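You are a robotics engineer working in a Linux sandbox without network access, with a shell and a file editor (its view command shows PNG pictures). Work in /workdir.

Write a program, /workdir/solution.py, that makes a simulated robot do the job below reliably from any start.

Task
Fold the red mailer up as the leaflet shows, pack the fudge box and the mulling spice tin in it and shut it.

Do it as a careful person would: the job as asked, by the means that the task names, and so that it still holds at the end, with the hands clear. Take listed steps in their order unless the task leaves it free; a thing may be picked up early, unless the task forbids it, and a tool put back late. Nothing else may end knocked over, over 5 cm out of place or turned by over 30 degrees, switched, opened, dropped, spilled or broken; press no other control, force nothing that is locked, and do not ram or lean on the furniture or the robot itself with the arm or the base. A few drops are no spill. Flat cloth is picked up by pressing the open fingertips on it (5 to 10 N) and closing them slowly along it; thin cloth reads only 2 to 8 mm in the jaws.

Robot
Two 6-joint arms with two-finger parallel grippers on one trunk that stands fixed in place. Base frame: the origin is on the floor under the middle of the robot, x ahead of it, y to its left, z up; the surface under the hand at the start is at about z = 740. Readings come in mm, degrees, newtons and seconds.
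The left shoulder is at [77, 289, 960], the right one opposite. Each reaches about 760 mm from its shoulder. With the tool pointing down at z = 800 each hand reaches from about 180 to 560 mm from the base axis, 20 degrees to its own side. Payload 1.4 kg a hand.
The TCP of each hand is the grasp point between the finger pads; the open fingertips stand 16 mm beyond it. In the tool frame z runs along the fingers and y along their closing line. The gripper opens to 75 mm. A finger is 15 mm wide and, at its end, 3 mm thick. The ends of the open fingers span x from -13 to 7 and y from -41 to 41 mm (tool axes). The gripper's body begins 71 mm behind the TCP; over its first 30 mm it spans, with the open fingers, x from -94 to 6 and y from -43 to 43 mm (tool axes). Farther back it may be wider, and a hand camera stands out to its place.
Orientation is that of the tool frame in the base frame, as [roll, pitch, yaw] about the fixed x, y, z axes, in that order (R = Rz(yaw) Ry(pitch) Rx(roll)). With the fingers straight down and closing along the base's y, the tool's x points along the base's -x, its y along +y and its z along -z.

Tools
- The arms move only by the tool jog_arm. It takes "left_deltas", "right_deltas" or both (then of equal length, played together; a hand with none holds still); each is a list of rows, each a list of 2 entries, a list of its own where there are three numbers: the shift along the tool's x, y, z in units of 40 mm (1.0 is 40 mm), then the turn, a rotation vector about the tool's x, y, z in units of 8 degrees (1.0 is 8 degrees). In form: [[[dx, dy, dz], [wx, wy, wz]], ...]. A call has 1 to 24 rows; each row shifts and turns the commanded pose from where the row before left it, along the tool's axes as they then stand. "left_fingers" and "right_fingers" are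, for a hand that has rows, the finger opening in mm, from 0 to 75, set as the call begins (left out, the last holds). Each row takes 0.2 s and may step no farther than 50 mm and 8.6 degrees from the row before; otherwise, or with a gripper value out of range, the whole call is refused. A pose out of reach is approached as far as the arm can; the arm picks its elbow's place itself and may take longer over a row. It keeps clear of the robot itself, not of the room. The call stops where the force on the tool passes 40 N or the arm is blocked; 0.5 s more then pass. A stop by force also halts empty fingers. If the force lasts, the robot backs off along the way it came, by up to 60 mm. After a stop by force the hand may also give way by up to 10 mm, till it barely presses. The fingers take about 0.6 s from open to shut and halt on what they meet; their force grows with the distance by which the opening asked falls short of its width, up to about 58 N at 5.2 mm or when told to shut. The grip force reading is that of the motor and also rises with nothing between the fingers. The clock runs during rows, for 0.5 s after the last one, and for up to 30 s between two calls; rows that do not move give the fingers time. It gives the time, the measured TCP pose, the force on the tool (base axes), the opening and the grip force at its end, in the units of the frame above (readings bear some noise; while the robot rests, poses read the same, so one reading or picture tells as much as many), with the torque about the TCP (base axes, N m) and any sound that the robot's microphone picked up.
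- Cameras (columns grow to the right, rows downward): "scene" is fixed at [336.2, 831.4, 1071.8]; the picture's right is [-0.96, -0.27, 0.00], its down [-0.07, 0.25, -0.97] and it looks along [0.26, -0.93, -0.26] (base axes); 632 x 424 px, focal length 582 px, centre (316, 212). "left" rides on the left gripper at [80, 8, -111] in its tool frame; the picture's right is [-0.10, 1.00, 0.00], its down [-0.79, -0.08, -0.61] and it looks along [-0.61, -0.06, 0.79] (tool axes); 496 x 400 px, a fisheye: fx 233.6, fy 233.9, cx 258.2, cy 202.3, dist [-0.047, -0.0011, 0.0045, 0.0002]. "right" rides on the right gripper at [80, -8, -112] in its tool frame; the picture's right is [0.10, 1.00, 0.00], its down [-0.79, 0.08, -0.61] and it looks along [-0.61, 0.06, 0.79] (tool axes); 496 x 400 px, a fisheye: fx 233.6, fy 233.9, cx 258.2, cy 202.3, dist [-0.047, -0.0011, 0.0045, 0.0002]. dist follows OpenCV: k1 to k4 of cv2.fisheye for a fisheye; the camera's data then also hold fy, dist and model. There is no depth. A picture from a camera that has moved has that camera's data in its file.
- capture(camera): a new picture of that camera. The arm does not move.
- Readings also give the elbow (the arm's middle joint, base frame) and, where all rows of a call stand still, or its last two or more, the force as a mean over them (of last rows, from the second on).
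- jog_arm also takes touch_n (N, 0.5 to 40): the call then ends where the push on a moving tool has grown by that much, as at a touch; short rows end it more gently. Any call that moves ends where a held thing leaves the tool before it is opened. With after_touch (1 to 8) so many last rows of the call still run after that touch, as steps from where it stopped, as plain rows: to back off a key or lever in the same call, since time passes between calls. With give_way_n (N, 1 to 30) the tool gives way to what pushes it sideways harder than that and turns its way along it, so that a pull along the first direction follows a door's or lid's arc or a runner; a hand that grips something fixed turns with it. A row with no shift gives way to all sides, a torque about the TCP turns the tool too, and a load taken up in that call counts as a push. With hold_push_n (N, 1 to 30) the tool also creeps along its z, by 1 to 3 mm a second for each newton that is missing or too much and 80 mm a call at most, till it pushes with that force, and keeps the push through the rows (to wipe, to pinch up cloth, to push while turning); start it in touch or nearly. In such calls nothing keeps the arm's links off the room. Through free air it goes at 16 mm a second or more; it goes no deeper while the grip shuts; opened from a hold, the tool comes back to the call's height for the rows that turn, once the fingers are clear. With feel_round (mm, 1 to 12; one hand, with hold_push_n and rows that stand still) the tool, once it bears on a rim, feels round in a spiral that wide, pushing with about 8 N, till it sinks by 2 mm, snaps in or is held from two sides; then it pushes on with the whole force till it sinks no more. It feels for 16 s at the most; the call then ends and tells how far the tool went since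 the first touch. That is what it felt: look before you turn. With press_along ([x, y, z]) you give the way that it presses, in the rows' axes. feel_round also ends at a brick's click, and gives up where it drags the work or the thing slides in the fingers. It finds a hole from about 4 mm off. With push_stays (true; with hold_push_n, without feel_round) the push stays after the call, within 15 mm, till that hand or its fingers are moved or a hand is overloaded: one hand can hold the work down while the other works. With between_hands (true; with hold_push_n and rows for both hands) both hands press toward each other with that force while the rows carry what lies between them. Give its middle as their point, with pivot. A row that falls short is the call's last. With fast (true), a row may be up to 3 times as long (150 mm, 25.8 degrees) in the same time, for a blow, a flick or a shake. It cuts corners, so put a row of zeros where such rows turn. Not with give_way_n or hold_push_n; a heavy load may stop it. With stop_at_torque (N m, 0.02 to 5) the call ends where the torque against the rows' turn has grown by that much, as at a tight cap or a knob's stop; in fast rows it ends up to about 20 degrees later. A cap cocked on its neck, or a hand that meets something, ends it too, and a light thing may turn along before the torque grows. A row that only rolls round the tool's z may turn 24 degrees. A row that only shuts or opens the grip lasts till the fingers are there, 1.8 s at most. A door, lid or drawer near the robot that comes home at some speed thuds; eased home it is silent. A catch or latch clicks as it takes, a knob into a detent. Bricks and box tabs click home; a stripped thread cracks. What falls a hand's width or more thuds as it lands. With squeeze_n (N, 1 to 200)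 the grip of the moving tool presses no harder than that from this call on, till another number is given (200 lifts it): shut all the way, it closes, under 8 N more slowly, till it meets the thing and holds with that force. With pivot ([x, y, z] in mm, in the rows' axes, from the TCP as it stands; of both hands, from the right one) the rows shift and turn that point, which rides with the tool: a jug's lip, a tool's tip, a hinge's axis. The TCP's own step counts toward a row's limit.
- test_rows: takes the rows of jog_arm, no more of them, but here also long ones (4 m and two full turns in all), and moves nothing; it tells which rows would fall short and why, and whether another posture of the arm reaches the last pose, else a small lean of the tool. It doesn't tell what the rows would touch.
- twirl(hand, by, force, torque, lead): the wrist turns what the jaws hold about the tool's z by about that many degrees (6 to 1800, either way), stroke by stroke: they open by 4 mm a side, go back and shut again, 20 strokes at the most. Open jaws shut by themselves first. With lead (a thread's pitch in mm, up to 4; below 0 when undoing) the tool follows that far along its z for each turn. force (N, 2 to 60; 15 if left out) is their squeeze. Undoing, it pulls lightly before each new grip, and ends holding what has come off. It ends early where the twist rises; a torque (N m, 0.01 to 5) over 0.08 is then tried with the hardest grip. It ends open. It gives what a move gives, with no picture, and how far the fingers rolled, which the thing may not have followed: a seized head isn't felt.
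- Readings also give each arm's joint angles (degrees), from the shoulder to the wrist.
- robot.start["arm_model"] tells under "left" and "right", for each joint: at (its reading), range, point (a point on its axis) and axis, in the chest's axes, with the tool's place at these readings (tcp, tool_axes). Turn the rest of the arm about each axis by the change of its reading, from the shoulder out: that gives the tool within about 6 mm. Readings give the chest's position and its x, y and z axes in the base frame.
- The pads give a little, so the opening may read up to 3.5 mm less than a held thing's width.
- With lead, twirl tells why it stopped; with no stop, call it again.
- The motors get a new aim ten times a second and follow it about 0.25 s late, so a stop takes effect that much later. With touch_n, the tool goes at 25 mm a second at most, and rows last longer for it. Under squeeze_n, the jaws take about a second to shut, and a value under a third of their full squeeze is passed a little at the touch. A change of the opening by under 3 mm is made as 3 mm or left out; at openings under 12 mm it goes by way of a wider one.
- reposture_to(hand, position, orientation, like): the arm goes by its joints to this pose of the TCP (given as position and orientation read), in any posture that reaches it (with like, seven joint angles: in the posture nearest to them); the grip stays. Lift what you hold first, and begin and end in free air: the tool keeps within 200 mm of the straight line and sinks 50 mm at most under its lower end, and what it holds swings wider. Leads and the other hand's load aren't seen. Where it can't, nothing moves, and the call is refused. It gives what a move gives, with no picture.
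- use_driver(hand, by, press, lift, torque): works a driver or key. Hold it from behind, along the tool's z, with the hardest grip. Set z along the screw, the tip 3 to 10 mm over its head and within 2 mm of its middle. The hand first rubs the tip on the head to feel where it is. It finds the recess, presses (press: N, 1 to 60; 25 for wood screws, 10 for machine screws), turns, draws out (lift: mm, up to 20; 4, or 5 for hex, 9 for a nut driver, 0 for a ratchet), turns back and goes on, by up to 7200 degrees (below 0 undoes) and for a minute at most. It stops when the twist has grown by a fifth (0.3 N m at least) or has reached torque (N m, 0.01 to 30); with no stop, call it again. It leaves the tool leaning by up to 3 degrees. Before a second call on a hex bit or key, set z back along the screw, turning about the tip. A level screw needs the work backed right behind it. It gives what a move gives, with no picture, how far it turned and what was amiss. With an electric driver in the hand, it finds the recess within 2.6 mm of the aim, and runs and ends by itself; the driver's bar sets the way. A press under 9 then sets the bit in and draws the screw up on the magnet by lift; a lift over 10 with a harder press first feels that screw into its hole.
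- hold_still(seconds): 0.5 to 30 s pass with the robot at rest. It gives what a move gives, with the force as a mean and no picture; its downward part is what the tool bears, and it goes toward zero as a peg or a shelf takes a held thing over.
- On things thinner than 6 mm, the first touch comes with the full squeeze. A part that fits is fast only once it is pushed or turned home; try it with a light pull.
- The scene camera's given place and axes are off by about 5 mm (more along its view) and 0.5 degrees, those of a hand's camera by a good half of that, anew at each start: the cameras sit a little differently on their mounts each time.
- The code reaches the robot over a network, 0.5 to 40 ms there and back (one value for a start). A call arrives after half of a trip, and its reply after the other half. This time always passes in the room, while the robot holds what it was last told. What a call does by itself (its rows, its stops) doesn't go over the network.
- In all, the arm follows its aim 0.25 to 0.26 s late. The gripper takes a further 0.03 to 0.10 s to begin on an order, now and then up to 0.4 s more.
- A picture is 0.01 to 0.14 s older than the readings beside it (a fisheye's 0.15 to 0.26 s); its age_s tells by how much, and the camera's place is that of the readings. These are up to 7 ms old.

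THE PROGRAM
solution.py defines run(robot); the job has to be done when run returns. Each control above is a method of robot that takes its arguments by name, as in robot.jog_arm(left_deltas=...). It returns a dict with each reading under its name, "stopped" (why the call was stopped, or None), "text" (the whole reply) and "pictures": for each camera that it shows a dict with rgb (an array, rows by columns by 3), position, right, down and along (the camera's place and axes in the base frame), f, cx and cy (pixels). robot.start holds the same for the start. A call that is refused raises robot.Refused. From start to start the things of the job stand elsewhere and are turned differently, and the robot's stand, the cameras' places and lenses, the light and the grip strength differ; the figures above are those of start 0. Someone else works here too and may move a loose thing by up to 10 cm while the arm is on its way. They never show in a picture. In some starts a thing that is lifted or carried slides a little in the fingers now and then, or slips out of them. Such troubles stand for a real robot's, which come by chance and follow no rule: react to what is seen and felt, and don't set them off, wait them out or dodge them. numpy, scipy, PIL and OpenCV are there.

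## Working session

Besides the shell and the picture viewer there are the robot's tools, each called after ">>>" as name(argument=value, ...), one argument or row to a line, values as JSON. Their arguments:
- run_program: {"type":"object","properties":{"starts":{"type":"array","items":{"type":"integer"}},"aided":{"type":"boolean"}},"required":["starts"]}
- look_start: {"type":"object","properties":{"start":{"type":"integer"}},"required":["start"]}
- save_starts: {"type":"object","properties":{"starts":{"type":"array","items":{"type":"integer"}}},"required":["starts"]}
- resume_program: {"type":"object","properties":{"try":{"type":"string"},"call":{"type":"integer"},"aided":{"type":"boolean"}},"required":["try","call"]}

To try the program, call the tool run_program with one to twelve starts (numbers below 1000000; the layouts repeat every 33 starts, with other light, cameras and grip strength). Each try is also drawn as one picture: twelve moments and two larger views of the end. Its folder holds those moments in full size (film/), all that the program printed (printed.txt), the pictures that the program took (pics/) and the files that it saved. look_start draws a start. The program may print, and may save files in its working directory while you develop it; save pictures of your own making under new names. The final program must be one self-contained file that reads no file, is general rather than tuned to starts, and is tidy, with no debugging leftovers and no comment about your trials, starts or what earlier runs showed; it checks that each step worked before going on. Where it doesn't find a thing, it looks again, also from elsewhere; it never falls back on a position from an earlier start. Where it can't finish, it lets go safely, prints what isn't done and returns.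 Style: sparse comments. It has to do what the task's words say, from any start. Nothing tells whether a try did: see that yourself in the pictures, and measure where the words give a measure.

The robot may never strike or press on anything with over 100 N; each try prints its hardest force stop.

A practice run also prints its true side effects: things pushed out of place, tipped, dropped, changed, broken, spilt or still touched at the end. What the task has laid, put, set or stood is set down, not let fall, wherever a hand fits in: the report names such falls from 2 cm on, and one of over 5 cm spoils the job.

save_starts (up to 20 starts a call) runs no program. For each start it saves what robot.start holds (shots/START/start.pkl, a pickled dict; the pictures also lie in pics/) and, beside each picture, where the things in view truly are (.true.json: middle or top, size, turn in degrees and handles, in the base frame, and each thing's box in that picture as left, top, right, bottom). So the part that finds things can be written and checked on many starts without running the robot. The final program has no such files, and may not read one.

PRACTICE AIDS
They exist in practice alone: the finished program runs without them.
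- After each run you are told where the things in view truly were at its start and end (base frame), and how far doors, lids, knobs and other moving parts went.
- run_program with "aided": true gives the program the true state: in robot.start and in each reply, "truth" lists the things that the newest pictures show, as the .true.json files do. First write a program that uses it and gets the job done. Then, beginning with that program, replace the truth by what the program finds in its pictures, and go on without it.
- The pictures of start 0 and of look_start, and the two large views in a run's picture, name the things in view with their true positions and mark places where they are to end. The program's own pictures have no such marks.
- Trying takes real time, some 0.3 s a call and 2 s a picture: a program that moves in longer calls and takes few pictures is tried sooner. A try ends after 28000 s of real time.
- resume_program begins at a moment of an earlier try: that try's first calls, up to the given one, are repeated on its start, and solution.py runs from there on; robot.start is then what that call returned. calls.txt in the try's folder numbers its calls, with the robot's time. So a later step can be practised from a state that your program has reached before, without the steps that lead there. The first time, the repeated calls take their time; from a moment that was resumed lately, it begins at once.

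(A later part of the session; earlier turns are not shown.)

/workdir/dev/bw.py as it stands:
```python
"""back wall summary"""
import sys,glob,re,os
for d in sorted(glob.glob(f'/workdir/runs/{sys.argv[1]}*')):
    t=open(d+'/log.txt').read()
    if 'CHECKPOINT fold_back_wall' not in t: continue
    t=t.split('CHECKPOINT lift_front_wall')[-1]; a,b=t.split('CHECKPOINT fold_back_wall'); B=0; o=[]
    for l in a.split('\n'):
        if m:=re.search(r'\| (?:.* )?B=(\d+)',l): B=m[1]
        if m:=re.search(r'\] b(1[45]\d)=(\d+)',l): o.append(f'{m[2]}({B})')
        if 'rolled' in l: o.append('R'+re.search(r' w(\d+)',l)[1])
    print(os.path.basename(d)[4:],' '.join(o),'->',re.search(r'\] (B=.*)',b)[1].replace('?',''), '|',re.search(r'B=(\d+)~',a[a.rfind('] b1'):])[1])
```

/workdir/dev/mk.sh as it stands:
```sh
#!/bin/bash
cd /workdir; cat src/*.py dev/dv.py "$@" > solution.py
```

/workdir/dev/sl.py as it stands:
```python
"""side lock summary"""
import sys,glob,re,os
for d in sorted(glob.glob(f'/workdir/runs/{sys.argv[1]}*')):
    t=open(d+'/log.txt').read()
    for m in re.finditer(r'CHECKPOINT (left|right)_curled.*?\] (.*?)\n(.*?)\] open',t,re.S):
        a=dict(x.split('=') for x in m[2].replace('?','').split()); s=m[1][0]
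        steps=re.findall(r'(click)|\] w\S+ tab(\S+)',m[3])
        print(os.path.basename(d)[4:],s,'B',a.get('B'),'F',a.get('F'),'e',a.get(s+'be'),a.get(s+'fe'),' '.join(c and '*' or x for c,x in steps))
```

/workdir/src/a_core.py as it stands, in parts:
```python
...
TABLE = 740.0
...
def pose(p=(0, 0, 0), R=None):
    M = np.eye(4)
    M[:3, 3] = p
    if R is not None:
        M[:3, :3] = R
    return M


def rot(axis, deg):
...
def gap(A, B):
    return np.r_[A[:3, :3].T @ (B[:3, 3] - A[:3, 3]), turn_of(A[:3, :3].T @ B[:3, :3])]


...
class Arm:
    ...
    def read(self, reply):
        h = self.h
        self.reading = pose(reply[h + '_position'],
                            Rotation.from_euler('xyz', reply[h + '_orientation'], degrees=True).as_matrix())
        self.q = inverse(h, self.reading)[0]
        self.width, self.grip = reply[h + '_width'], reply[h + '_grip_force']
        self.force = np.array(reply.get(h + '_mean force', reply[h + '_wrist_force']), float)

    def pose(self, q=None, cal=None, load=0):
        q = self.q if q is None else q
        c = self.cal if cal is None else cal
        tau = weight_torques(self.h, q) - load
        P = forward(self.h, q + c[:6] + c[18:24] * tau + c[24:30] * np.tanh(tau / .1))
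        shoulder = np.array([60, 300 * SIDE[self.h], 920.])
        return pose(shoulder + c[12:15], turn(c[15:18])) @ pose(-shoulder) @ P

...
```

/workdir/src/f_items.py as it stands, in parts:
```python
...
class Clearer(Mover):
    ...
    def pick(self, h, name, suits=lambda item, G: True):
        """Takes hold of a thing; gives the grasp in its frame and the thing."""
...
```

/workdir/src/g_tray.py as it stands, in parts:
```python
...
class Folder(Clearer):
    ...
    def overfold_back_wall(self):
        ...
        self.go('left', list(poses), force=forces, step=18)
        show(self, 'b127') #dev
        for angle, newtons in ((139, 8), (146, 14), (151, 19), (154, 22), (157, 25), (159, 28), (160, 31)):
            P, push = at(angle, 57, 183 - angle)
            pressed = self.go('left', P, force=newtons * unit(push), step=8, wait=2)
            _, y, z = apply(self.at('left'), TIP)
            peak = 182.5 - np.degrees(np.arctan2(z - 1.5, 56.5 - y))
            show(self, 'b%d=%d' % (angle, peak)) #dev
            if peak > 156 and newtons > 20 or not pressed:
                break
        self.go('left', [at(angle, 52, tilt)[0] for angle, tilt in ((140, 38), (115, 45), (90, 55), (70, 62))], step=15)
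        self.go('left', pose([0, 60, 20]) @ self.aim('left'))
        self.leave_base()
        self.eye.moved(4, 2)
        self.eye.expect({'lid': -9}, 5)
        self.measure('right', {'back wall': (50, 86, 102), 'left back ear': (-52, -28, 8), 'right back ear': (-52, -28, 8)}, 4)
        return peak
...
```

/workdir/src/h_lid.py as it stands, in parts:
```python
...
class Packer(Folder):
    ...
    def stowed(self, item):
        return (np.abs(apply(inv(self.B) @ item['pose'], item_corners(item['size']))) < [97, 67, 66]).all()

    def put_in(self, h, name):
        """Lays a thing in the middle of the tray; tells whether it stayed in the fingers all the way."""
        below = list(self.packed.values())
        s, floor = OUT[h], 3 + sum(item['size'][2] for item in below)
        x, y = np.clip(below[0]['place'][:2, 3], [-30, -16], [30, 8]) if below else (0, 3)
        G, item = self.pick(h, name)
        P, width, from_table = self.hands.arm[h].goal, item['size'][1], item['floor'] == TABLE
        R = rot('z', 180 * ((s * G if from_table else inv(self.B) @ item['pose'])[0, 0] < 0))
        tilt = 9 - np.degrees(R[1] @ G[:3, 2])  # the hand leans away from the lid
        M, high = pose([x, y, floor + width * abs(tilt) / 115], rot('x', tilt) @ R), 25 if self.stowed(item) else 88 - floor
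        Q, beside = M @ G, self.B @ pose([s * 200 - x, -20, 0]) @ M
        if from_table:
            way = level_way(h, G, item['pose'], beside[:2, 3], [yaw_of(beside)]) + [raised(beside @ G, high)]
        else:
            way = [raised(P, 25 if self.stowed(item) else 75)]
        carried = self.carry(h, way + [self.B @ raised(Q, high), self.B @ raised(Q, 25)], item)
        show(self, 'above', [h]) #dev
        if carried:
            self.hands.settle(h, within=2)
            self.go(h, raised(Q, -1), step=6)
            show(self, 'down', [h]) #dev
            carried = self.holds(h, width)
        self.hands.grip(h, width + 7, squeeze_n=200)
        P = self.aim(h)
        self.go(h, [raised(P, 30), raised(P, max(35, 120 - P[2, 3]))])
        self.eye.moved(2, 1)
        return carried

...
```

```bash
cd /workdir && sed -n 104,270p src/h_lid.py; cat dev/e43.py
```

```text
                self.pack(name)

    def tuck_grasp(self, h, lid=None, tuck=None):
        s, angles = OUT[h], self.angles
        M = self.panel('tuck flap', lid=angles['lid'] if lid is None else lid,
                       tuck_flap=angles['tuck flap'] if tuck is None else tuck)
        z = -unit([s * .92, .39, 0])
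        x = np.array([-s * z[1], s * z[0], 0])
        return M @ put([s * 42, 250, 1.5], np.column_stack([x, np.cross(z, x), z]))

    def hold_tuck(self, h):
        if h not in self.holding:
            self.take(h, lambda: self.tuck_grasp(h), -55 * UP, 40, 3)

    def fold_tuck(self):
        if self.angles['tuck flap'] > 40:
            return
        self.hold_front('left', (-40, 180, 42), 90, WORK_TRAY)
        self.hold_tuck('right')
        rest, turns = self.angles['lid'], np.array([20, 45, 70, 95, 115])
        lids = rest + (-35 - rest) * turns / 115
        self.go('right', [self.tuck_grasp('right', lid, tuck) for lid, tuck in zip(lids, turns)],
                force=[-self.panel('lid', lid=lid)[:3, 2] * (crease_moment(154, tuck) + crease_moment(164, -lid)) / 110
                       for lid, tuck in zip(lids, turns)])
        show(self, 'tuck', ['right']) #dev
        self.go('right', [self.tuck_grasp('right', -20, 80), self.tuck_grasp('right', 0, TUCK_REST)])
        show(self, 'back', ['right']) #dev
        self.eye.expect({'lid': 0, 'tuck flap': TUCK_REST}, 5)
        self.eye.moved(3, 2)

    def overfold_wing(self, side):
        s, name = OUT[side], side + ' lid wing'
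        R = mirrored(s, UP, (183, -70, -2))[:3, :3]
        tip = lambda opening: (0, np.sign(R[:, 1] @ self.panel('lid')[:3, 2]) * opening / 2, 16)
        at = lambda x, before, opening: put(apply(self.panel('lid'), (s * x, 180, 1.5 + before)), R, tip(opening))
        self.approach(side, lambda: backed(at(120, -20, 0), 45), 0)
        self.go(side, at(120, -20, 0))
        normal, rest = self.panel('lid')[:3, 2], self.angles[name]
        for angle, x, before, opening in WING_WAY:
            push = frames({**self.angles, name: angle})[name][:3, 2] * crease_moment(99, angle, rest) / 38
            push -= normal * (push @ normal) * np.clip((angle - 95) / 30, 0, 1)
            self.go(side, at(x, before, opening), force=push, point=tip(opening), opening=opening, step=10, wait=2)
            show(self, 'w%d' % angle, [side], tip(opening)) #dev
        self.hands.grip(side, 0, squeeze_n=25)
        show(self, 'pinch', [side]) #dev
        for x, before, opening in ((52, 32, 40), (70, 50, 58), (98, 54, 62)):
            self.go(side, at(x, before, opening), opening=opening, step=15, wait=2, squeeze_n=200)
        self.go(side, backed(self.aim(side), 55))
        self.eye.moved(3, 2)
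        self.eye.loosen(3, 'lid', 'tuck flap')
        self.measure(side, {name: (-10, 92, 125)}, 4)

    def fold_wings(self):
        for side in HANDS:
            name, holder = side + ' lid wing', OTHER[side]
            if self.angles[name] > 85:
                continue
            if holder not in self.holding:
                self.let_go(side)
                self.rest(side)
                self.eye.loosen(5, 'lid', 'tuck flap')
                self.hold_tuck(holder)
            self.go(holder, self.tuck_grasp(holder, 0), force=-7 * UP)
            self.eye.expect({'lid': 0}, 4)
            self.let_go(side)
            for _ in range(3):
                self.overfold_wing(side)
                if self.angles[name] > 85:
                    break
            else:
                raise Trouble('the %s does not stay folded' % name)
        for h in HANDS:
            self.let_go(h)
        self.eye.loosen(5, 'lid', 'tuck flap')

    def on_lid(self, lid, tuck, r, d):
        """Points on the tuck flap and on the lid, r and d from the crease between them."""
        return np.array([apply(self.panel('tuck flap', lid=lid, tuck_flap=tuck), (15, 229 + r, 0)),
                         apply(self.panel('lid', lid=lid), (15, 229 - d, 0))])

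    def felt(self, guess):
        """Lid, tuck, r and d as the right hand's fingertips tell them."""
        tips = apply(self.at('right'), [fingertip(k, self.hands.arm['right'].width) for k in (0, 1)])
        return least_squares(lambda v: (self.on_lid(*v) - tips)[:, 1:].ravel(), guess).x

    def lid_push(self, p, lid, rest):
        """The force at p that turns the lid, and the way from p to its hinge."""
        lever = (p - apply(self.panel('lid'), (0, 119.4, 1.5))) * [0, 1, 1]
        return np.cross([1, 0, 0], lever) * crease_moment(164, lid - rest) / (lever @ lever), -unit(lever)

    def bend_tuck(self):
        """One fingertip on the tuck flap bends it and draws the lid along; gives the state reached and the force."""
        arm, tip, (lid_rest, tuck_rest) = self.hands.arm['right'], fingertip(0, 66), (self.angles[n] for n in LID)
        extra, end = np.zeros(3), max(33, lid_rest + 2)
        for share, tilt in ((0, 25), (.3, 14), (.55, 5), (.8, -2), (1, -6)):
            lid, tuck = lid_rest + (end - lid_rest) * share ** .8, tuck_rest + (88 - tuck_rest) * share
            p, crease = self.on_lid(lid, tuck, 36, 0)
            push, inward = self.lid_push(p, lid, lid_rest)
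            push += inward * (4 * (tuck - tuck_rest) - np.cross(p - crease, push)[0]) / np.cross(p - crease, inward)[0]
            self.go('right', put(p, pinch_way(max(tilt, lid - 42)), tip), force=push + extra, point=tip, opening=66, step=10)
            show(self, 'a%d/%d' % (lid, tuck), ['right'], tip) #dev
            extra += .5 * np.linalg.solve(arm.softness(tip), arm.miss(tip)) @ self.B[:3, :3] * [0, 1, 1]
        return lid, tuck

    def guide_tuck_in(self):
        """The jaws pinch lid and tuck flap together and swing them down till the flap is behind the front wall."""
        arm, rest = self.hands.arm['right'], self.angles['lid']
        first, _ = self.bend_tuck()
        r, d, more = 36, 33, 0
        for lid, tuck, radial in SHUT_WAY:
            lid = max(lid, first)
            for _ in range(3 if lid > 60 else 1):
                a, b = self.on_lid(lid, tuck, r, d)
                push, inward = self.lid_push((a + b) / 2, lid, rest)
                P = put((a + b) / 2, pinch_way(np.degrees(np.arctan2(b[2] - a[2], b[1] - a[1]))))
                self.go('right', P, force=push + more * unit(push) + radial * inward, opening=norm(b - a), step=8, wait=2)
                now = self.felt([lid, tuck, r, d])
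                if lid < 60:
                    self.eye.moved(3, 1)
                    self.eye.expect(dict(zip(LID, now)), 5)
                    self.eye.look('right')
                    now = self.felt(now)
                show(self, 'c%d/%d %s' % (lid, tuck, vec(now)), ['right']) #dev
                r, d = np.clip(now[2:], 26, 44)
                more = np.clip(more + .1 * (lid - now[0]), -1.5, 4)
                if now[0] > lid - 3:
                    break
        return d

    def pressing(self, lid, d, opening=62, tilt=3):
        return put(self.on_lid(lid, 90, 0, d)[1], pinch_way(tilt), fingertip(1, opening))

    def press_lid(self, d, keys):
        """One finger presses the lid down, d behind its front edge; then its angle is measured."""
        for lid, opening, tilt, newtons in keys:
            P, tip = self.pressing(lid, d, opening, tilt), fingertip(1, opening)
            self.go('right', P, force=newtons * self.panel('lid', lid=lid)[:3, 2], point=tip, opening=opening, step=6, wait=2)
            show(self, 'p%d' % lid, ['right'], tip) #dev
        self.go('right', [raised(P, z) for z in (8, 40, 100)], step=15)
        self.eye.moved(4, 2)
        self.eye.expect({'left lid wing': 93, 'right lid wing': 93}, 3)
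        self.measure('right', {'lid': (30, 88, 94), 'tuck flap': (30, 88, 110)}, 30)
        if self.angles['lid'] > 68:
            self.eye.expect({'tuck flap': 90}, 2)
            self.eye.moved(2, 1)
            self.measure('right', {'lid': (66, 88, 95)}, 1)

    def shut(self):
        self.rest('left')
        for _ in range(4):
            lid = self.angles['lid']
            if lid > 85:
                return
            if lid > 68:
                self.approach('right', raised(self.pressing(lid, 30), 30), 62)
                self.press_lid(30, [key for key in PRESS_WAY if key[0] > lid - 4])
            else:
                self.approach('right', lambda: put(self.on_lid(*(self.angles[n] for n in LID), 36, 0)[0] + 25 * UP,
                                                   pinch_way(25), fingertip(0, 66)), 66)
                d, narrow = self.guide_tuck_in(), self.hands.arm['right'].width
                self.press_lid(d, [(71, narrow + 7, 27, 3), (74, narrow + 14, 16, 3), *PRESS_WAY])
        if self.angles['lid'] < 82:
            raise Trouble('the lid does not stay shut')
DROPS={'left':[-60,-112],'right':[66]}
def run(robot):
    def prepare(W):
        plain=W.carry
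        def carry(h,way,item):
            if not DROPS[h]: return plain(h,way,item)
            x=DROPS[h].pop(0); P=way[-2].copy(); P[:3,3]+=W.B[:3,0]*x
            if P[2,3]<TABLE+80: P[2,3]=TABLE+105
            plain(h,way[:-2]+[P],item); W.hands.grip(h,60,squeeze_n=200); snap(W,h,'d%d'%abs(x)); say('dropped',{n:(t['centre'],t['tilt']) for n,t in W.hands.robot.truth.items() if n in ITEMS}); return False
        W.carry=carry
    W=go_on(robot,'081_start5','fold_right_side','pack_both',prepare)
```

```bash
cd /workdir && python - <<'EOF'
p='src/h_lid.py'; s=open(p).read()
old=s[s.index("        G, item = self.pick(h, name)\n        P, width, from_table"):s.index("        Q, beside = M @ G")]
new='''
        def bed(item, G):
            R = rot('z', 180 * (s * G[0, 0] < 0))
            tilt = 9 - np.degrees(R[1] @ G[:3, 2])  # the hand leans away from the lid
            return pose([x, y, floor + item['size'][1] * abs(tilt) / 115], rot('x', tilt) @ R)

        def room_to_turn(item, G):
            return item['floor'] == TABLE or abs(gap(item['pose'], self.B @ bed(item, G))[5]) < 110

        G, item = self.pick(h, name, room_to_turn)
        P, width, from_table = self.hands.arm[h].goal, item['size'][1], item['floor'] == TABLE
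        M, high = bed(item, G), 25 if self.stowed(item) else 88 - floor
'''
s=s.replace(old,new); open(p,'w').write(s)
EOF
sed -n 50,86p src/h_lid.py; echo "def run(robot): go_on(robot,'086_start53','fold_right_side','pack_both')" > dev/r2.py; dev/mk.sh dev/r2.py
```

```text
                return dict(item, place=inv(self.B) @ item['pose'])

    def stowed(self, item):
        return (np.abs(apply(inv(self.B) @ item['pose'], item_corners(item['size']))) < [97, 67, 66]).all()

    def put_in(self, h, name):
        """Lays a thing in the middle of the tray; tells whether it stayed in the fingers all the way."""
        below = list(self.packed.values())
        s, floor = OUT[h], 3 + sum(item['size'][2] for item in below)
        x, y = np.clip(below[0]['place'][:2, 3], [-30, -16], [30, 8]) if below else (0, 3)

        def bed(item, G):
            R = rot('z', 180 * (s * G[0, 0] < 0))
            tilt = 9 - np.degrees(R[1] @ G[:3, 2])  # the hand leans away from the lid
            return pose([x, y, floor + item['size'][1] * abs(tilt) / 115], rot('x', tilt) @ R)

        def room_to_turn(item, G):
            return item['floor'] == TABLE or abs(gap(item['pose'], self.B @ bed(item, G))[5]) < 110

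        G, item = self.pick(h, name, room_to_turn)
        P, width, from_table = self.hands.arm[h].goal, item['size'][1], item['floor'] == TABLE
        M, high = bed(item, G), 25 if self.stowed(item) else 88 - floor
        Q, beside = M @ G, self.B @ pose([s * 200 - x, -20, 0]) @ M
        if from_table:
            way = level_way(h, G, item['pose'], beside[:2, 3], [yaw_of(beside)]) + [raised(beside @ G, high)]
        else:
            way = [raised(P, 25 if self.stowed(item) else 75)]
        carried = self.carry(h, way + [self.B @ raised(Q, high), self.B @ raised(Q, 25)], item)
        show(self, 'above', [h]) #dev
        if carried:
            self.hands.settle(h, within=2)
            self.go(h, raised(Q, -1), step=6)
            show(self, 'down', [h]) #dev
            carried = self.holds(h, width)
        self.hands.grip(h, width + 7, squeeze_n=200)
        P = self.aim(h)
        self.go(h, [raised(P, 30), raised(P, max(35, 120 - P[2, 3]))])
```

>>> resume_program(
  try="086_start53",
  call=297,
  aided=true,
)

```text
start 53: the program ran to its end; ended at 573 s after 42 calls; force stops 0; side effects: none; picture: runs/087_start53/film.png
truly, at the start (base frame, mm): red mailer middle [409.0, 15.0, 741.0], turned -121.0 degrees; fudge box middle [673.0, 166.0, 749.0], turned 125.0 degrees; red mailer inside top [413.0, 13.0, 743.0], turned -121.0 degrees; mulling spice tin middle [547.0, -276.0, 749.0], turned -19.0 degrees; red mailer right inner wall middle [308.0, -151.0, 741.0], turned to 0.0 degrees (shut 90.0, open 0.0); red mailer left front ear middle [395.0, 158.0, 741.0], turned to -0.0 degrees (shut 90.0, open 0.0); red mailer right wall top middle [326.0, -122.0, 741.0], turned to 0.0 degrees (shut 90.0, open 0.0);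 red mailer left inner wall middle [510.0, 181.0, 741.0], turned to 0.0 degrees (shut 90.0, open 0.0); red mailer right back ear middle [423.0, -128.0, 741.0], turned to 0.0 degrees (shut 90.0, open 0.0)
truly, at the end (base frame, mm): red mailer middle [411.0, -2.0, 741.0], turned -90.0 degrees; fudge box middle [414.0, -4.0, 752.0], turned 90.0 degrees; red mailer inside top [415.0, -2.0, 743.0], turned -90.0 degrees; mulling spice tin middle [410.0, -2.0, 770.0], turned 90.0 degrees; red mailer right wall top middle [410.0, -92.0, 804.0], turned to 91.3 degrees (shut 90.0, open 0.0); red mailer right lid wing middle [480.0, -107.0, 858.0], turned to 0.0 degrees (shut 90.0, open 0.0); red mailer right front ear middle [379.0, -92.0, 772.0], turned to 89.5 degrees (shut 90.0, open 0.0); red mailer left wall top middle [411.0, 88.0, 805.0], turned to 90.1 degrees (shut 90.0, open 0.0); red mailer left lid wing middle [480.0, 103.0, 858.0], turned to -0.0 degrees (shut 90.0, open 0.0); red mailer right outer wall middle [410.0, -95.0, 773.0], turned to 89.6 degrees (shut 90.0, open 0.0); red mailer left outer wall middle [411.0, 92.0, 773.0], turned to 89.6 degrees (shut 90.0, open 0.0); red mailer right inner wall middle [410.0, -88.0, 773.0], turned to 88.0 degrees (shut 90.0, open 0.0); red mailer left inner wall middle [411.0, 85.0, 774.0], turned to 89.3 degrees (shut 90.0, open 0.0); red mailer front wall middle [354.0, -2.0, 773.0], turned to 90.3 degrees (shut 90.0, open 0.0); red mailer lid middle [480.0, -2.0, 858.0], turned to -12.0 degrees (shut 90.0, open 0.0); red mailer tuck flap middle [499.0, -2.0, 939.0], turned to 0.3 degrees (shut 90.0, open 0.0)
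truly, parts that move: red mailer right inner wall turns from 90 (shut) to 0 (open) degrees: 0 at the start, 0 to 100 on the way, 88 at the end; red mailer left front ear turns from 90 (shut) to 0 (open) degrees: -0 at the start, -9.4 to 172 on the way, 89.5 at the end; red mailer right wall top turns from 90 (shut) to 0 (open) degrees: 0 at the start, 0 to 99.2 on the way, 91.3 at the end; red mailer left inner wall turns from 90 (shut) to 0 (open) degrees: 0 at the start, 0 to 109.7 on the way, 89.3 at the end; red mailer right back ear turns from 90 (shut) to 0 (open) degrees: 0 at the start, -76.5 to 168.2 on the way, 89.5 at the end; red mailer left wall top turns from 90 (shut) to 0 (open) degrees: 0 at the start, 0 to 98.3 on the way, 90.1 at the end; red mailer left outer wall turns from 90 (shut) to 0 (open) degrees: -0 at the start, -0.4 to 90.4 on the way, 89.6 at the end; red mailer front wall turns from 90 (shut) to 0 (open) degrees: 0 at the start, 0 to 142 on the way, 90.3 at the end
```

```bash
cd /workdir && cut -c1-170 runs/087_start53/log.txt; for d in runs/081* runs/086*; do echo $d $(grep -c thud $d/log.txt) $(grep -h -E "picked|above|down " $d/log.txt | awk '{print $2}' | tr '\n' ' '); done; ls runs/087_start53/film
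```

```text
[301] item fudge [395 479 2] e1.5 18 z0 off[9 -2 0]
[303] picked  l:[-479 -13 0] e[2 -2 -4] w40.8 g10 | B=89? F=90? lbe=90 lfe=90 li=89 lo=90 lt=90 L=-12? rbe=90 rfe=90 ri=88 ro=90 rt=91 | [0.4 6.5 0.0]
   ! 304 ['stopped in row 24 (left hand): the held thing left the tool;'] [-1 0 0] [-1 0 -0]
[306] above   l:[-171 -15 94] e[0 0 0] w2.6 |  | [0.4 6.5 0.0]
[310] look l ok 148/1/162 s0 d[-1.0 0.5 0.4 0.0 -0.1 0.0]  | [0.8 5.5 0.0]
[310] item fudge [393 161 88] e3.9 18 z3 off[-4 5 -3]
[312] look l ok 251/5/273 s4 d[0.5 0.2 0.9 -0.1 -0.1 0.1]  | [1.4 5.8 -0.1]
[312] item fudge [392 163 92] e1.7 18 z3 off[-1 6 1]
[314] item fudge [392 168 92] e1.8 18 z3 off[3 6 1]
[316] picked  l:[-169 -14 6] e[0 -1 -2] w41.0 g7 |  | [1.4 5.7 -0.1]
[317] above   l:[-2 1 35] e[-2 -1 -1] w41.0 g7 |  | [1.4 5.7 -0.2]
[322] down    l:[-1 2 12] e[-1 0 2] w41.0 g7 |  | [1.4 5.6 -0.2]
[326] look l ok 158/0/166 s3 d[-0.2 0.2 0.8 0.0 0.2 -0.3]  | [1.8 6.0 0.2]
[326] item fudge [407 -4 89] e1.5 18 z3 off[0 7 -1]
[329] item mulli [401 -481 1] e2.0 18 z0 off[-8 -2 1]
[331] picked  r:[479 -1 2] e[-2 -1 -2] w47.5 g21 |  | [1.8 6.0 0.2]
[333] above   r:[4 3 54] e[0 1 0] w47.5 g21 |  | [1.8 6.0 0.2]
[334] down    r:[5 1 27] e[0 0 -1] w47.5 g21 |  | [1.8 6.0 0.2]
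[338] look r ok 155/1/163 s2 d[1.9 1.4 1.5 0.0 0.0 0.1]  | [0.6 4.5 0.1]
[338] item mulli [404 -2 89] e2.2 18 z21 off[0 6 -1]
CHECKPOINT pack_both 087_start53 339 t=573 cpu=6 {'jog': (33, 104), 'cap': (7, 6), 'rep': (2, 2)} [406 -1 -90] B=89? F=90? lbe=90 lfe=90 li=89 lo=90 lt=90 L=-12? rbe=90 r
runs/081_start10 0 picked picked picked above down picked above down
runs/081_start12 0 picked picked picked above down picked above down
runs/081_start19 0 picked picked picked above down picked above down
runs/081_start25 0 picked picked picked above down picked above down
runs/081_start27 0 picked picked above down picked picked above down
runs/081_start29 0 picked picked picked above down picked above down
runs/081_start3 0 picked picked picked above down picked above down
runs/081_start30 0 picked picked above down picked above down
runs/081_start34 0 the Trouble('the the the Trouble('the the the Trouble('the the UP
runs/081_start4 0 picked picked picked above down picked above down
runs/081_start5 0 picked picked picked above the Trouble('the the the Trouble('the the the Trouble('the the UP
runs/081_start6 0 picked picked picked picked above down picked above down
runs/086_start34 0 picked picked picked above down picked above down
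runs/086_start35 0 picked picked picked above picked above down picked above down
runs/086_start41 0 picked picked picked above down picked above down
runs/086_start42 0 picked picked picked above down picked above down
runs/086_start46 0 picked picked picked above down picked above down
runs/086_start47 0 picked picked picked above down picked above down
runs/086_start48 0 picked picked picked above down picked above down
runs/086_start49 0 picked picked picked picked above down picked above down
runs/086_start50 0 picked picked picked above down picked above down
runs/086_start53 1 picked picked picked above picked above picked above picked above picked above picked above picked above picked above picked above picked above picked above picked above picked above picked above picked above picked above picked above picked above
runs/086_start54 0 picked picked picked above down picked above down
runs/086_start55 0 picked picked picked above down picked above down
00_0s.png
01_28s.png
02_62s.png
03_86s.png
04_108s.png
05_135s.png
06_184s.png
07_235s.png
08_294s.png
09_370s.png
10_487s.png
11_573s.png
```

```bash
cd /workdir && awk '/CHECKPOINT fold_right_side/{f=1} /CHECKPOINT pack_both/{f=0} f' runs/086_start35/log.txt | cut -c1-170 | head -14; grep -n -B9 -A5 "force on the tool" runs/086_start34/log.txt | cut -c1-250; python dev/sl.py 086 | cut -c1-200; echo "def run(robot): go_on(robot)" > dev/r.py; dev/mk.sh dev/r.py
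```

```text
CHECKPOINT fold_right_side 086_start35 292 t=503 cpu=35 {'cap': (60, 49), 'jog': (224, 782), 'rep': (8, 19)} [408 -2 -89] B=89? F=90 lbe=90 lfe=90 li=90 lo=90 lt=89 L=-13
[296] item fudge [399 479 179] e1.6 18 z0 off[-3 0 -1]
[300] picked  l:[-480 0 2] e[0 -1 -2] w40.7 g12 |  | [-2.1 0.2 0.1]
   ! 301 ['stopped in row 22 (left hand): the held thing left the tool;'] [1 0 0] [-1 1 0]
[303] above   l:[-199 -16 83] e[-1 0 0] w6.6 |  | [-1.9 0.3 0.1]
[307] look l ok 173/2/187 s1 d[0.0 0.4 0.8 0.0 -0.3 0.3]  | [-1.1 -0.2 -0.3]
[307] item fudge [390 158 97] e4.2 18 z3 off[40 2 3]
[309] look l ok 266/8/282 s6 d[0.1 0.6 1.0 -0.1 -0.1 0.0]  | [-0.5 0.0 -0.2]
[309] item fudge [383 198 94] e3.0 18 z3 off[0 -2 0]
[312] item fudge [385 196 94] e1.6 18 z0 off[2 0 0]
[317] picked  l:[-196 -17 5] e[1 1 1] w40.7 g10 |  | [-0.5 0.1 -0.2]
[319] above   l:[1 0 34] e[1 -2 -1] w40.7 g10 |  | [-0.5 0.0 -0.3]
[324] down    l:[0 2 11] e[0 0 2] w40.7 g10 |  | [-0.5 0.0 -0.3]
[328] look l ok 211/2/221 s1 d[0.3 -0.8 -0.1 0.1 0.0 -0.1]  | [-1.1 0.4 -0.2]
103-[219] w22.0/200 tab74.0,3.5 l:[-87 17 13] e[-3 -1 2] f[0 0 -3] w21.0 g5 | li=91 lt=78 | [-2.2 2.5 -0.3]
104-   ! 220 ['stopped in row 4 (left hand): the held thing left the tool; '] [0 0 0] [1 0 0]
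105-   ! 221 ['stopped (left hand): the held thing left the tool; the comma'] [0 0 0] [2 -1 0]
106-[223] w9.3/200 tab86.6,2.7 l:[-92 18 14] e[-1 0 3] f[0 0 -3] w9.7 | li=107 lt=73 | [-1.8 3.0 -0.4]
107-[224] w0.0/13 tab87.0,2.5 l:[-91 17 14] e[-1 -1 3] f[0 0 -3] w8.6 g30 | lt=75 | [-1.8 3.0 -0.4]
108-[225] w0.0/13 tab87.0,2.3 l:[-93 18 14] e[-3 0 3] f[0 0 -22] w8.6 g30 | li=104 | [-1.7 3.0 -0.4]
109-[226] w0.0/18 tab87.0,2.3 l:[-92 18 14] e[-2 0 3] f[0 0 -4] w8.6 g30 |  | [-1.7 3.0 -0.4]
110-   ! 227 ['heard: click, click']
111-[227] w0.0/18 tab87.0,1.7 l:[-93 16 13] e[-3 -2 2] f[0 0 -28] w8.8 g31 | li=100 lt=81 | [-1.7 3.0 -0.4]
112:   ! 228 ['stopped in row 2 (left hand): the force on the tool passed its limit at 44 N (the readings are from after the stop); the commanded pose is now the measured one'] [0 -1 -1] [0 0 -1]
113-[230] open    l:[-89 19 12] e[0 0 0] w17.8 | B=88 li=87 lt=92 | [-1.7 4.2 -0.6]
114-[233] look l ok 266/17/291 s11 d[-5.9 3.7 3.2 0.4 0.5 -0.4] li=90~2(87) | [-0.3 1.2 0.2]
115-CHECKPOINT fold_left_side 086_start34 233 t=396 cpu=30 {'cap': (46, 38), 'jog': (181, 614), 'rep': (6, 14)} [407 0 -89] B=88 F=90 lbe=90 lfe=90 li=87 lo=90 lt=92 L=-11? rbe=85 rfe=89
116-[239] look l ok 261/6/292 s2 d[-1.0 -0.1 -1.7 -0.1 0.4 -0.1] li=90~2(87) | [-0.8 0.1 0.7]
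117-[242] took    l:[-89 2 31] e[1 2 1] w9.0 g29 |  | [1.2 0.5 0.8]
start34 l B 85 F 91 e 90 90 60.9,5.5 74.0,3.5 86.6,2.7 87.0,2.5 87.0,2.3 87.0,2.3 * * 87.0,1.7
start34 r B 88 F 90 e 90 90 58.8,6.8 71.9,3.5 * * 86.9,1.7
start35 l B 86 F 91 e 90 90 59.3,5.9 73.4,3.6 86.8,2.6 87.0,2.2 * * 87.0,1.2
start35 r B 88 F 90 e 90 90 61.1,5.6 74.8,3.5 * * 86.8,1.9
start41 l B 84 F 91 e 89 90 59.6,9.3 74.4,3.5 86.6,2.9 87.0,2.9 87.0,2.8 87.1,2.8 87.0,2.7 * * 85.7,1.0
start41 r B 88 F 91 e 90 90 60.3,5.2 70.9,3.5 85.0,3.1 85.2,3.1 85.3,3.1 85.4,3.1 86.9,2.3 * * 85.8,0.7
start42 l B 86 F 91 e 90 90 61.1,4.8 71.2,3.5 86.9,2.0 86.9,1.9 * * 86.9,0.7
start42 r B 88 F 90 e 90 90 60.2,5.2 70.8,3.5 85.2,3.1 87.0,2.7 87.0,2.6 87.0,2.5 87.0,2.3 * * 85.8,0.7
start46 l B 84 F 91 e 90 90 61.2,5.7 70.7,3.5 84.8,3.1 84.8,3.1 84.9,3.1 87.0,3.0 * * 87.0,1.8
start46 r B 88 F 91 e 90 90 60.1,5.2 71.2,3.5 87.0,2.5 87.1,2.5 86.9,2.4 86.9,2.3 87.0,2.2 * * 85.7,0.7
start47 l B 84 F 91 e 90 90 59.0,6.7 70.8,3.6 85.7,3.1 87.0,3.0 86.9,2.8 87.0,2.7 87.0,2.2 * * 85.7,0.6
start47 r B 88 F 91 e 90 90 60.6,5.2 70.6,3.5 84.5,3.1 84.5,3.1 * * 87.0,1.8
start48 l B 84 F 91 e 90 90 60.3,6.1 71.8,3.5 87.0,3.1 87.0,3.0 87.0,2.7 87.0,2.7 87.0,2.4 * * 85.7,1.2
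start48 r B 88 F 91 e 90 90 60.7,4.9 70.8,3.5 85.7,3.1 86.9,2.8 87.0,2.0 87.0,2.0 * * 87.0,1.9
start49 l B 84 F 91 e 90 90 58.8,6.7 74.5,3.4 87.0,2.7 87.0,2.7 87.0,2.6 87.0,2.6 87.1,2.5 * * 86.4,0.6
start49 r B 88 F 91 e 90 90 60.3,5.2 74.4,3.4 * * 87.0,1.7
start50 l B 85 F 91 e 90 90 60.8,5.3 70.5,3.6 86.9,2.8 87.0,2.8 87.0,2.7 87.0,2.6 86.9,2.4 * * 85.8,0.5
start50 r B 88 F 91 e 90 90 61.0,5.1 70.6,3.5 84.3,3.2 84.5,3.1 84.7,3.1 85.3,3.1 85.7,3.1 * * 86.3,0.7
start53 l B 86 F 90 e 90 90 60.1,5.3 73.9,3.5 87.0,2.9 87.0,2.9 * * 87.0,1.5
start53 r B 88 F 90 e 90 90 59.2,5.9 72.1,3.5 * * 86.9,1.7
start54 l B 86 F 91 e 90 90 62.0,4.4 69.9,3.6 86.9,2.8 86.9,2.4 * * 87.0,1.3
start54 r B 88 F 90 e 90 90 59.3,5.6 71.0,3.5 87.0,2.6 87.0,2.6 * * 86.9,1.0
start55 l B 82 F 91 e 90 90 62.2,8.1 75.1,4.1 87.0,3.2 87.0,3.2 87.0,3.2 87.0,3.2 86.9,3.1 85.4,3.1 86.9,3.0 87.0,3.0 85.5,3.1 85.4,3.1 74.2,4.4 87.0,3.1 86.9,3.1 87.0,2.9 87.0,2.9 86.9,2.8 * * 86.9,1
start55 r B 88 F 91 e 90 90 60.7,4.9 70.1,3.6 87.0,2.0 * * 87.1,1.9
```

```bash
cd /workdir && python dev/bw.py 086 | cut -c1-200; for s in 55 35; do awk '/CHECKPOINT fold_left_ears/{f=1} /w22.0/{f=0} f' runs/086_start$s/log.txt | cut -c1-190 ; done
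```

```text
start34 R58 143(145) 147(150) 156(160) -> B=84 F=34 lbe=-35 L=-11 rbe=-35 | 84
start35 R55 143(144) 147(148) 155(156) 160(161) -> B=86 F=38 lbe=-37 L=-12 rbe=-37 | 86
start41 R55 144(143) 148(148) 153(152) 160(160) -> B=85 F=32 lbe=-36 L=-11 rbe=-36 | 84
start42 R55 143(143) 148(148) 154(154) 160(161) -> B=86 F=32 lbe=-37 L=-12 rbe=-37 | 87
start46 R41 R61 143(144) 148(149) 156(158) -> B=83 F=33 lbe=-32 L=-8 rbe=-32 | 82
start47 R60 143(145) 147(150) 156(159) -> B=83 F=34 lbe=-34 L=-8 rbe=-34 | 82
start48 R50 R59 145(144) 149(149) 158(158) -> B=83 F=33 lbe=-32 L=-8 rbe=-32 | 83
start49 R57 143(145) 148(150) 156(159) -> B=83 F=23 lbe=-34 L=-9 rbe=-34 | 84
start50 R60 143(145) 148(150) 156(159) -> B=84 F=32 lbe=-34 L=-8 rbe=-34 | 84
start53 R58 142(143) 147(148) 153(155) 159(161) -> B=86 F=34 lbe=-37 L=-12 rbe=-37 | 86
start54 R57 144(145) 147(149) 155(157) 159(161) -> B=86 F=34 lbe=-38 L=-12 rbe=-38 | 87
start55 R63 143(144) 148(149) 157(158) -> B=83 F=32 lbe=-32 L=-8 rbe=-32 | 83
CHECKPOINT fold_left_ears 086_start55 205 t=360 cpu=30 {'cap': (49, 39), 'jog': (156, 468)} [403 -1 -89] B=65 F=86 lbe=84 lfe=90 L=-8? rbe=86 rfe=89
[206] held    r:[38 -59 39] e[-2 0 1] f[0 0 -6] w2.5 g32 |  | [2.9 9.6 0.0]
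[207] held    r:[38 -57 38] e[-2 -1 0] f[0 0 -6] w2.5 g32 | F=90 | [2.9 9.6 0.0]
[209] look l ok 233/13/268 s3 d[-0.2 -0.3 -0.1 0.0 0.0 0.0]  | [3.0 9.4 0.0]
[211] upright l:[-84 56 15] e[-4 -5 -12] f[0 -4 0] w0.0 g41 | B=92 F=92 | [1.2 3.5 2.5] tilt2
[214] look l ok 247/15/288 s3 d[4.8 15.0 11.4 2.0 -1.1 0.6]  | [2.9 7.9 -0.2]
[216] look l ok 242/11/285 s1 d[0.2 0.0 0.1 -0.1 0.0 0.1]  | [2.9 8.1 -0.1]
[217] tipped  l:[-258 -14 28] e[1 0 0] w0.0 g41 r:[42 -57 43] e[-2 -3 0] f[0 0 -4] w2.8 g32 | B=83 F=90 ro=5 | [5.8 10.0 -1.6] tilt5
[221] look l ok 212/15/279 s16 d[0.1 -4.8 -8.8 -1.5 0.8 -0.4]  | [2.6 10.0 -0.4]
[222] s15     l:[-202 -17 31] e[-1 -3 -1] f[0 0 1] w0.0 g41 | li=7 lo=12 lt=8 ro=1 | [2.5 10.0 -0.4]
[223] s30     l:[-184 -15 64] e[1 -1 -1] f[1 0 1] w0.0 g41 | lo=30 | [2.7 10.0 -0.6]
[224] s48     l:[-147 -14 96] e[1 0 1] f[1 0 0] w0.0 g40 | lo=56 | [2.6 10.0 -0.5]
[225] s65     l:[-102 -12 104] e[0 0 0] f[1 0 -1] w0.0 g41 | lbe=88 lo=83 | [2.8 10.1 -0.6]
[226] s78     l:[-77 -9 87] e[-6 -3 -6] f[1 0 -2] w25.1 | lbe=90 li=13 lo=90 lt=35 | [2.8 10.1 -0.6]
[227] s88     l:[-55 -4 74] e[-2 -6 -2] f[0 0 -2] w52.1 | li=23 lt=65 | [2.8 10.1 -0.6]
[228] z38     l:[-96 10 41] e[-1 0 3] f[0 0 -2] w49.0 | li=45 | [2.8 10.1 -0.6]
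[229] z28     l:[-96 13 28] e[-1 -1 0] f[0 0 -2] w45.3 | li=68 lt=68 | [2.7 10.2 -0.6]
[230] z19     l:[-96 14 16] e[-1 -3 -3] f[0 0 -2] w39.4 | li=82 | [2.7 10.2 -0.6]
CHECKPOINT left_curled 086_start55 230 t=392 cpu=31 {'cap': (53, 42), 'jog': (177, 557)} [400 -6 -89] B=82 F=91 lbe=90 lfe=90 li=82 lo=90 lt=68 L=-9 rbe=86 rfe=89
[231] w36.0/200 tab62.2,8.1 l:[-80 12 12] e[-3 -6 1] f[0 0 -4] w35.6 | li=87 | [2.7 10.2 -0.6]
CHECKPOINT fold_left_ears 086_start35 211 t=386 cpu=32 {'cap': (51, 42), 'jog': (160, 524)} [408 0 -89] B=65 F=86 lbe=83 lfe=90 L=-13? rbe=87 rfe=90
[212] held    r:[38 -59 39] e[-2 0 2] f[0 0 -6] w2.7 g28 |  | [0.9 0.8 -0.3]
[213] held    r:[38 -56 40] e[-2 1 2] f[0 0 -6] w2.7 g29 | F=90 | [0.8 0.7 -0.3]
[215] look l ok 239/8/274 s3 d[0.2 -0.3 -0.4 0.0 0.0 0.0]  | [0.7 0.2 -0.3]
[217] upright l:[-83 58 17] e[-3 -3 -11] f[0 -4 0] w0.0 g44 | B=92 F=92 | [-0.9 -4.1 1.8] tilt2
[220] look l ok 241/12/283 s4 d[5.1 14.8 10.5 1.9 -1.1 0.5]  | [-0.9 0.7 -0.4]
[222] look l ok 249/17/287 s2 d[0.0 -0.6 0.0 0.0 0.0 0.0]  | [-0.6 0.5 -0.3]
[223] tipped  l:[-257 -12 28] e[0 2 0] w0.0 g45 r:[43 -55 43] e[0 0 -1] f[0 0 -4] w2.7 g28 | B=87 F=90 ro=3 | [7.1 3.3 -1.6] tilt3
[227] look l ok 222/18/281 s25 d[1.8 -2.9 -10.2 -1.3 0.7 -0.3]  | [-0.1 3.1 -0.3]
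[228] s15     l:[-201 -15 31] e[0 -1 0] f[0 0 1] w0.0 g44 | li=7 lo=13 lt=8 ro=1 | [-0.1 3.1 -0.3]
[229] s30     l:[-184 -15 65] e[1 -1 0] f[1 0 1] w0.0 g44 | lo=29 | [0.0 3.1 -0.3]
[230] s48     l:[-146 -14 95] e[2 0 0] f[1 0 0] w0.0 g45 | lo=56 | [0.0 3.0 -0.4]
[231] s65     l:[-101 -15 103] e[1 -3 0] f[1 0 -1] w0.0 g44 | B=85 lbe=88 li=6 lo=83 | [-0.1 3.1 -0.4]
[232] s78     l:[-74 -12 88] e[-3 -6 -5] f[1 0 -2] w25.1 | lbe=90 li=13 lo=90 lt=35 | [-0.1 3.1 -0.4]
[233] s88     l:[-55 -3 71] e[-2 -5 -5] f[0 0 -2] w51.9 | li=9 lt=80 | [-0.1 3.0 -0.4]
[234] z38     l:[-96 10 39] e[-1 0 1] f[0 0 -2] w49.1 | li=13 lt=96 | [-0.1 3.1 -0.4]
[235] z28     l:[-96 13 29] e[-1 -1 1] f[0 0 -2] w44.2 | li=34 lt=98 | [-0.1 2.9 -0.4]
[236] z19     l:[-95 15 18] e[0 -2 -1] f[0 0 -2] w40.9 | li=49 | [-0.1 3.0 -0.4]
CHECKPOINT left_curled 086_start35 236 t=419 cpu=33 {'cap': (55, 45), 'jog': (181, 622)} [406 -8 -89] B=86 F=91 lbe=90 lfe=90 li=49 lo=90 lt=98 L=-13? rbe=87 rfe=90
[237] w36.0/200 tab59.3,5.9 l:[-78 13 10] e[-1 -5 -1] f[0 0 -4] w36.4 | li=57 | [0.0 2.9 -0.4]
   ! 238 ['stopped in row 5 (left hand): the held thing left the tool; '] [0 0 0] [0 1 -1]
```

```bash
cd /workdir && cat dev/bw.py; for r in 077 078 079 080 081; do python dev/bw.py $r | cut -c1-170; done; python dev/sl.py 081 | grep ' l ' | cut -c1-150
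```

```text
"""back wall summary"""
import sys,glob,re,os
for d in sorted(glob.glob(f'/workdir/runs/{sys.argv[1]}*')):
    t=open(d+'/log.txt').read()
    if 'CHECKPOINT fold_back_wall' not in t: continue
    t=t.split('CHECKPOINT lift_front_wall')[-1]; a,b=t.split('CHECKPOINT fold_back_wall'); B=0; o=[]
    for l in a.split('\n'):
        if m:=re.search(r'\| (?:.* )?B=(\d+)',l): B=m[1]
        if m:=re.search(r'\] b(1[45]\d)=(\d+)',l): o.append(f'{m[2]}({B})')
        if 'rolled' in l: o.append('R'+re.search(r' w(\d+)',l)[1])
    print(os.path.basename(d)[4:],' '.join(o),'->',re.search(r'\] (B=.*)',b)[1].replace('?',''), '|',re.search(r'B=(\d+)~',a[a.rfind('] b1'):])[1])
start0 R56 143(144) 148(148) 156(157) -> B=83 F=37 lbe=-32 L=-9 rbe=-32 | 83
start1 R44 R56 142(144) 147(150) 155(160) 157(160) -> B=87 F=35 lbe=-38 L=-12 rbe=-38 | 87
start11 R39 R56 144(145) 150(150) 159(159) -> B=84 F=25 lbe=-34 L=-9 rbe=-34 | 84
start18 R61 144(144) 149(150) 158(159) -> B=83 F=34 lbe=-33 L=-8 rbe=-33 | 83
start3 R27 R48 R59 143(144) 148(149) 156(158) -> B=83 F=35 lbe=-32 L=-9 rbe=-32 | 83
start7 R57 143(143) 148(148) 153(153) 160(161) -> B=86 F=33 lbe=-37 L=-12 rbe=-37 | 85
start10 R57 143(142) 148(146) 151(149) 159(159) -> B=84 F=22 lbe=-33 L=-9 rbe=-33 | 84
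start12 R63 143(144) 147(149) 156(159) 158(161) 159(161) -> B=90 F=23 lbe=-40 L=-11 rbe=-40 | 90
start19 R57 144(144) 148(148) 157(158) 160(161) -> B=86 F=32 lbe=-37 L=-11 rbe=-37 | 87
start25 R60 142(144) 147(150) 155(159) 157(161) 157(161) -> B=91 F=34 lbe=-41 L=-13 rbe=-41 | 91
start27 R38 R56 144(145) 148(148) 157(159) 160(161) -> B=87 F=30 lbe=-38 L=-14 rbe=-38 | 87
start29 R29 R47 R61 144(143) 149(148) 158(157) 161(161) -> B=86 F=39 lbe=-37 L=-10 rbe=-37 | 86
start3 R39 R45 R34 R60 143(143) 147(148) 153(154) 159(160) -> B=86 F=34 lbe=-36 L=-10 rbe=-36 | 86
start30 R9 R56 144(144) 148(149) 157(159) 159(161) -> B=87 F=32 lbe=-38 L=-12 rbe=-38 | 86
start4 R44 R0 R56 142(144) 147(149) 157(160) 158(160) 158(162) -> B=92 F=27 lbe=-42 L=-15 rbe=-42 | 92
start5 R40 R27 R44 R44 R43 R56 142(144) 146(148) 154(157) 158(161) 158(161) -> B=92 F=33 lbe=-42 L=-14 rbe=-42 | 92
start6 R36 R28 R61 143(144) 147(150) 156(159) 158(161) 159(161) -> B=90 F=31 lbe=-40 L=-12 rbe=-40 | 89
start10 l B 83 F 91 e 89 90 62.6,7.8 73.1,3.5 87.0,3.0 87.0,3.0 87.0,3.0 87.0,3.0 87.0,2.9 * * 86.9,0.6
start12 l B 86 F 90 e 90 90 59.3,5.8 73.9,3.5 86.9,3.0 86.9,3.0 86.9,2.7 86.9,2.7 87.0,2.4 * * 86.0,0.7
start19 l B 86 F 91 e 89 90 63.8,4.3 70.9,3.5 * * 86.9,1.8
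start25 l B 88 F 91 e 90 90 60.7,4.9 71.2,3.5 87.0,2.5 87.1,2.5 86.9,2.3 87.0,2.3 87.0,2.1 * * 85.8,0.4
start27 l B 86 F 91 e 90 90 60.4,5.2 70.9,3.5 86.9,2.8 86.9,2.8 87.0,2.7 87.0,2.7 87.0,2.6 * * 85.8,0.5
start29 l B 86 F 91 e 90 90 59.1,5.8 73.5,3.7 86.9,2.4 86.9,2.4 87.0,2.3 87.0,2.2 87.1,2.1 * * 85.7,0.6
start3 l B 86 F 91 e 90 90 59.4,5.6 74.5,3.4 * * 87.1,1.5
start30 l B 86 F 91 e 90 90 61.4,5.0 70.7,3.5 84.9,3.1 86.9,2.9 * * 86.9,1.9
start4 l B 90 F 91 e 90 90 61.1,4.8 70.3,3.5 85.7,3.1 87.0,2.2 * * 87.0,1.1
start5 l B 89 F 91 e 90 90 62.2,4.3 70.2,3.5 * * 86.7,1.5
start6 l B 88 F 90 e 90 90 60.4,5.1 70.6,3.5 84.5,3.1 84.6,3.1 84.7,3.1 85.3,3.1 * * 87.0,1.4Traceback (most recent call last):
  File "/workdir/dev/bw.py", line 4, in <module>
    t=open(d+'/log.txt').read()
      ~~~~^^^^^^^^^^^^^^
FileNotFoundError: [Errno 2] No such file or directory: '/workdir/runs/078_start1/log.txt'
```

```bash
cd /workdir && sed -i 's/if peak > 156 and newtons > 20 or not pressed:/if peak > 155 and newtons >= 25 or not pressed:/' src/g_tray.py && grep -n "newtons >= 25" src/g_tray.py && dev/mk.sh dev/r.py && cat dev/mk.sh
```

```text
135:            if peak > 155 and newtons >= 25 or not pressed:
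#!/bin/bash
cd /workdir; cat src/*.py dev/dv.py "$@" > solution.py
```

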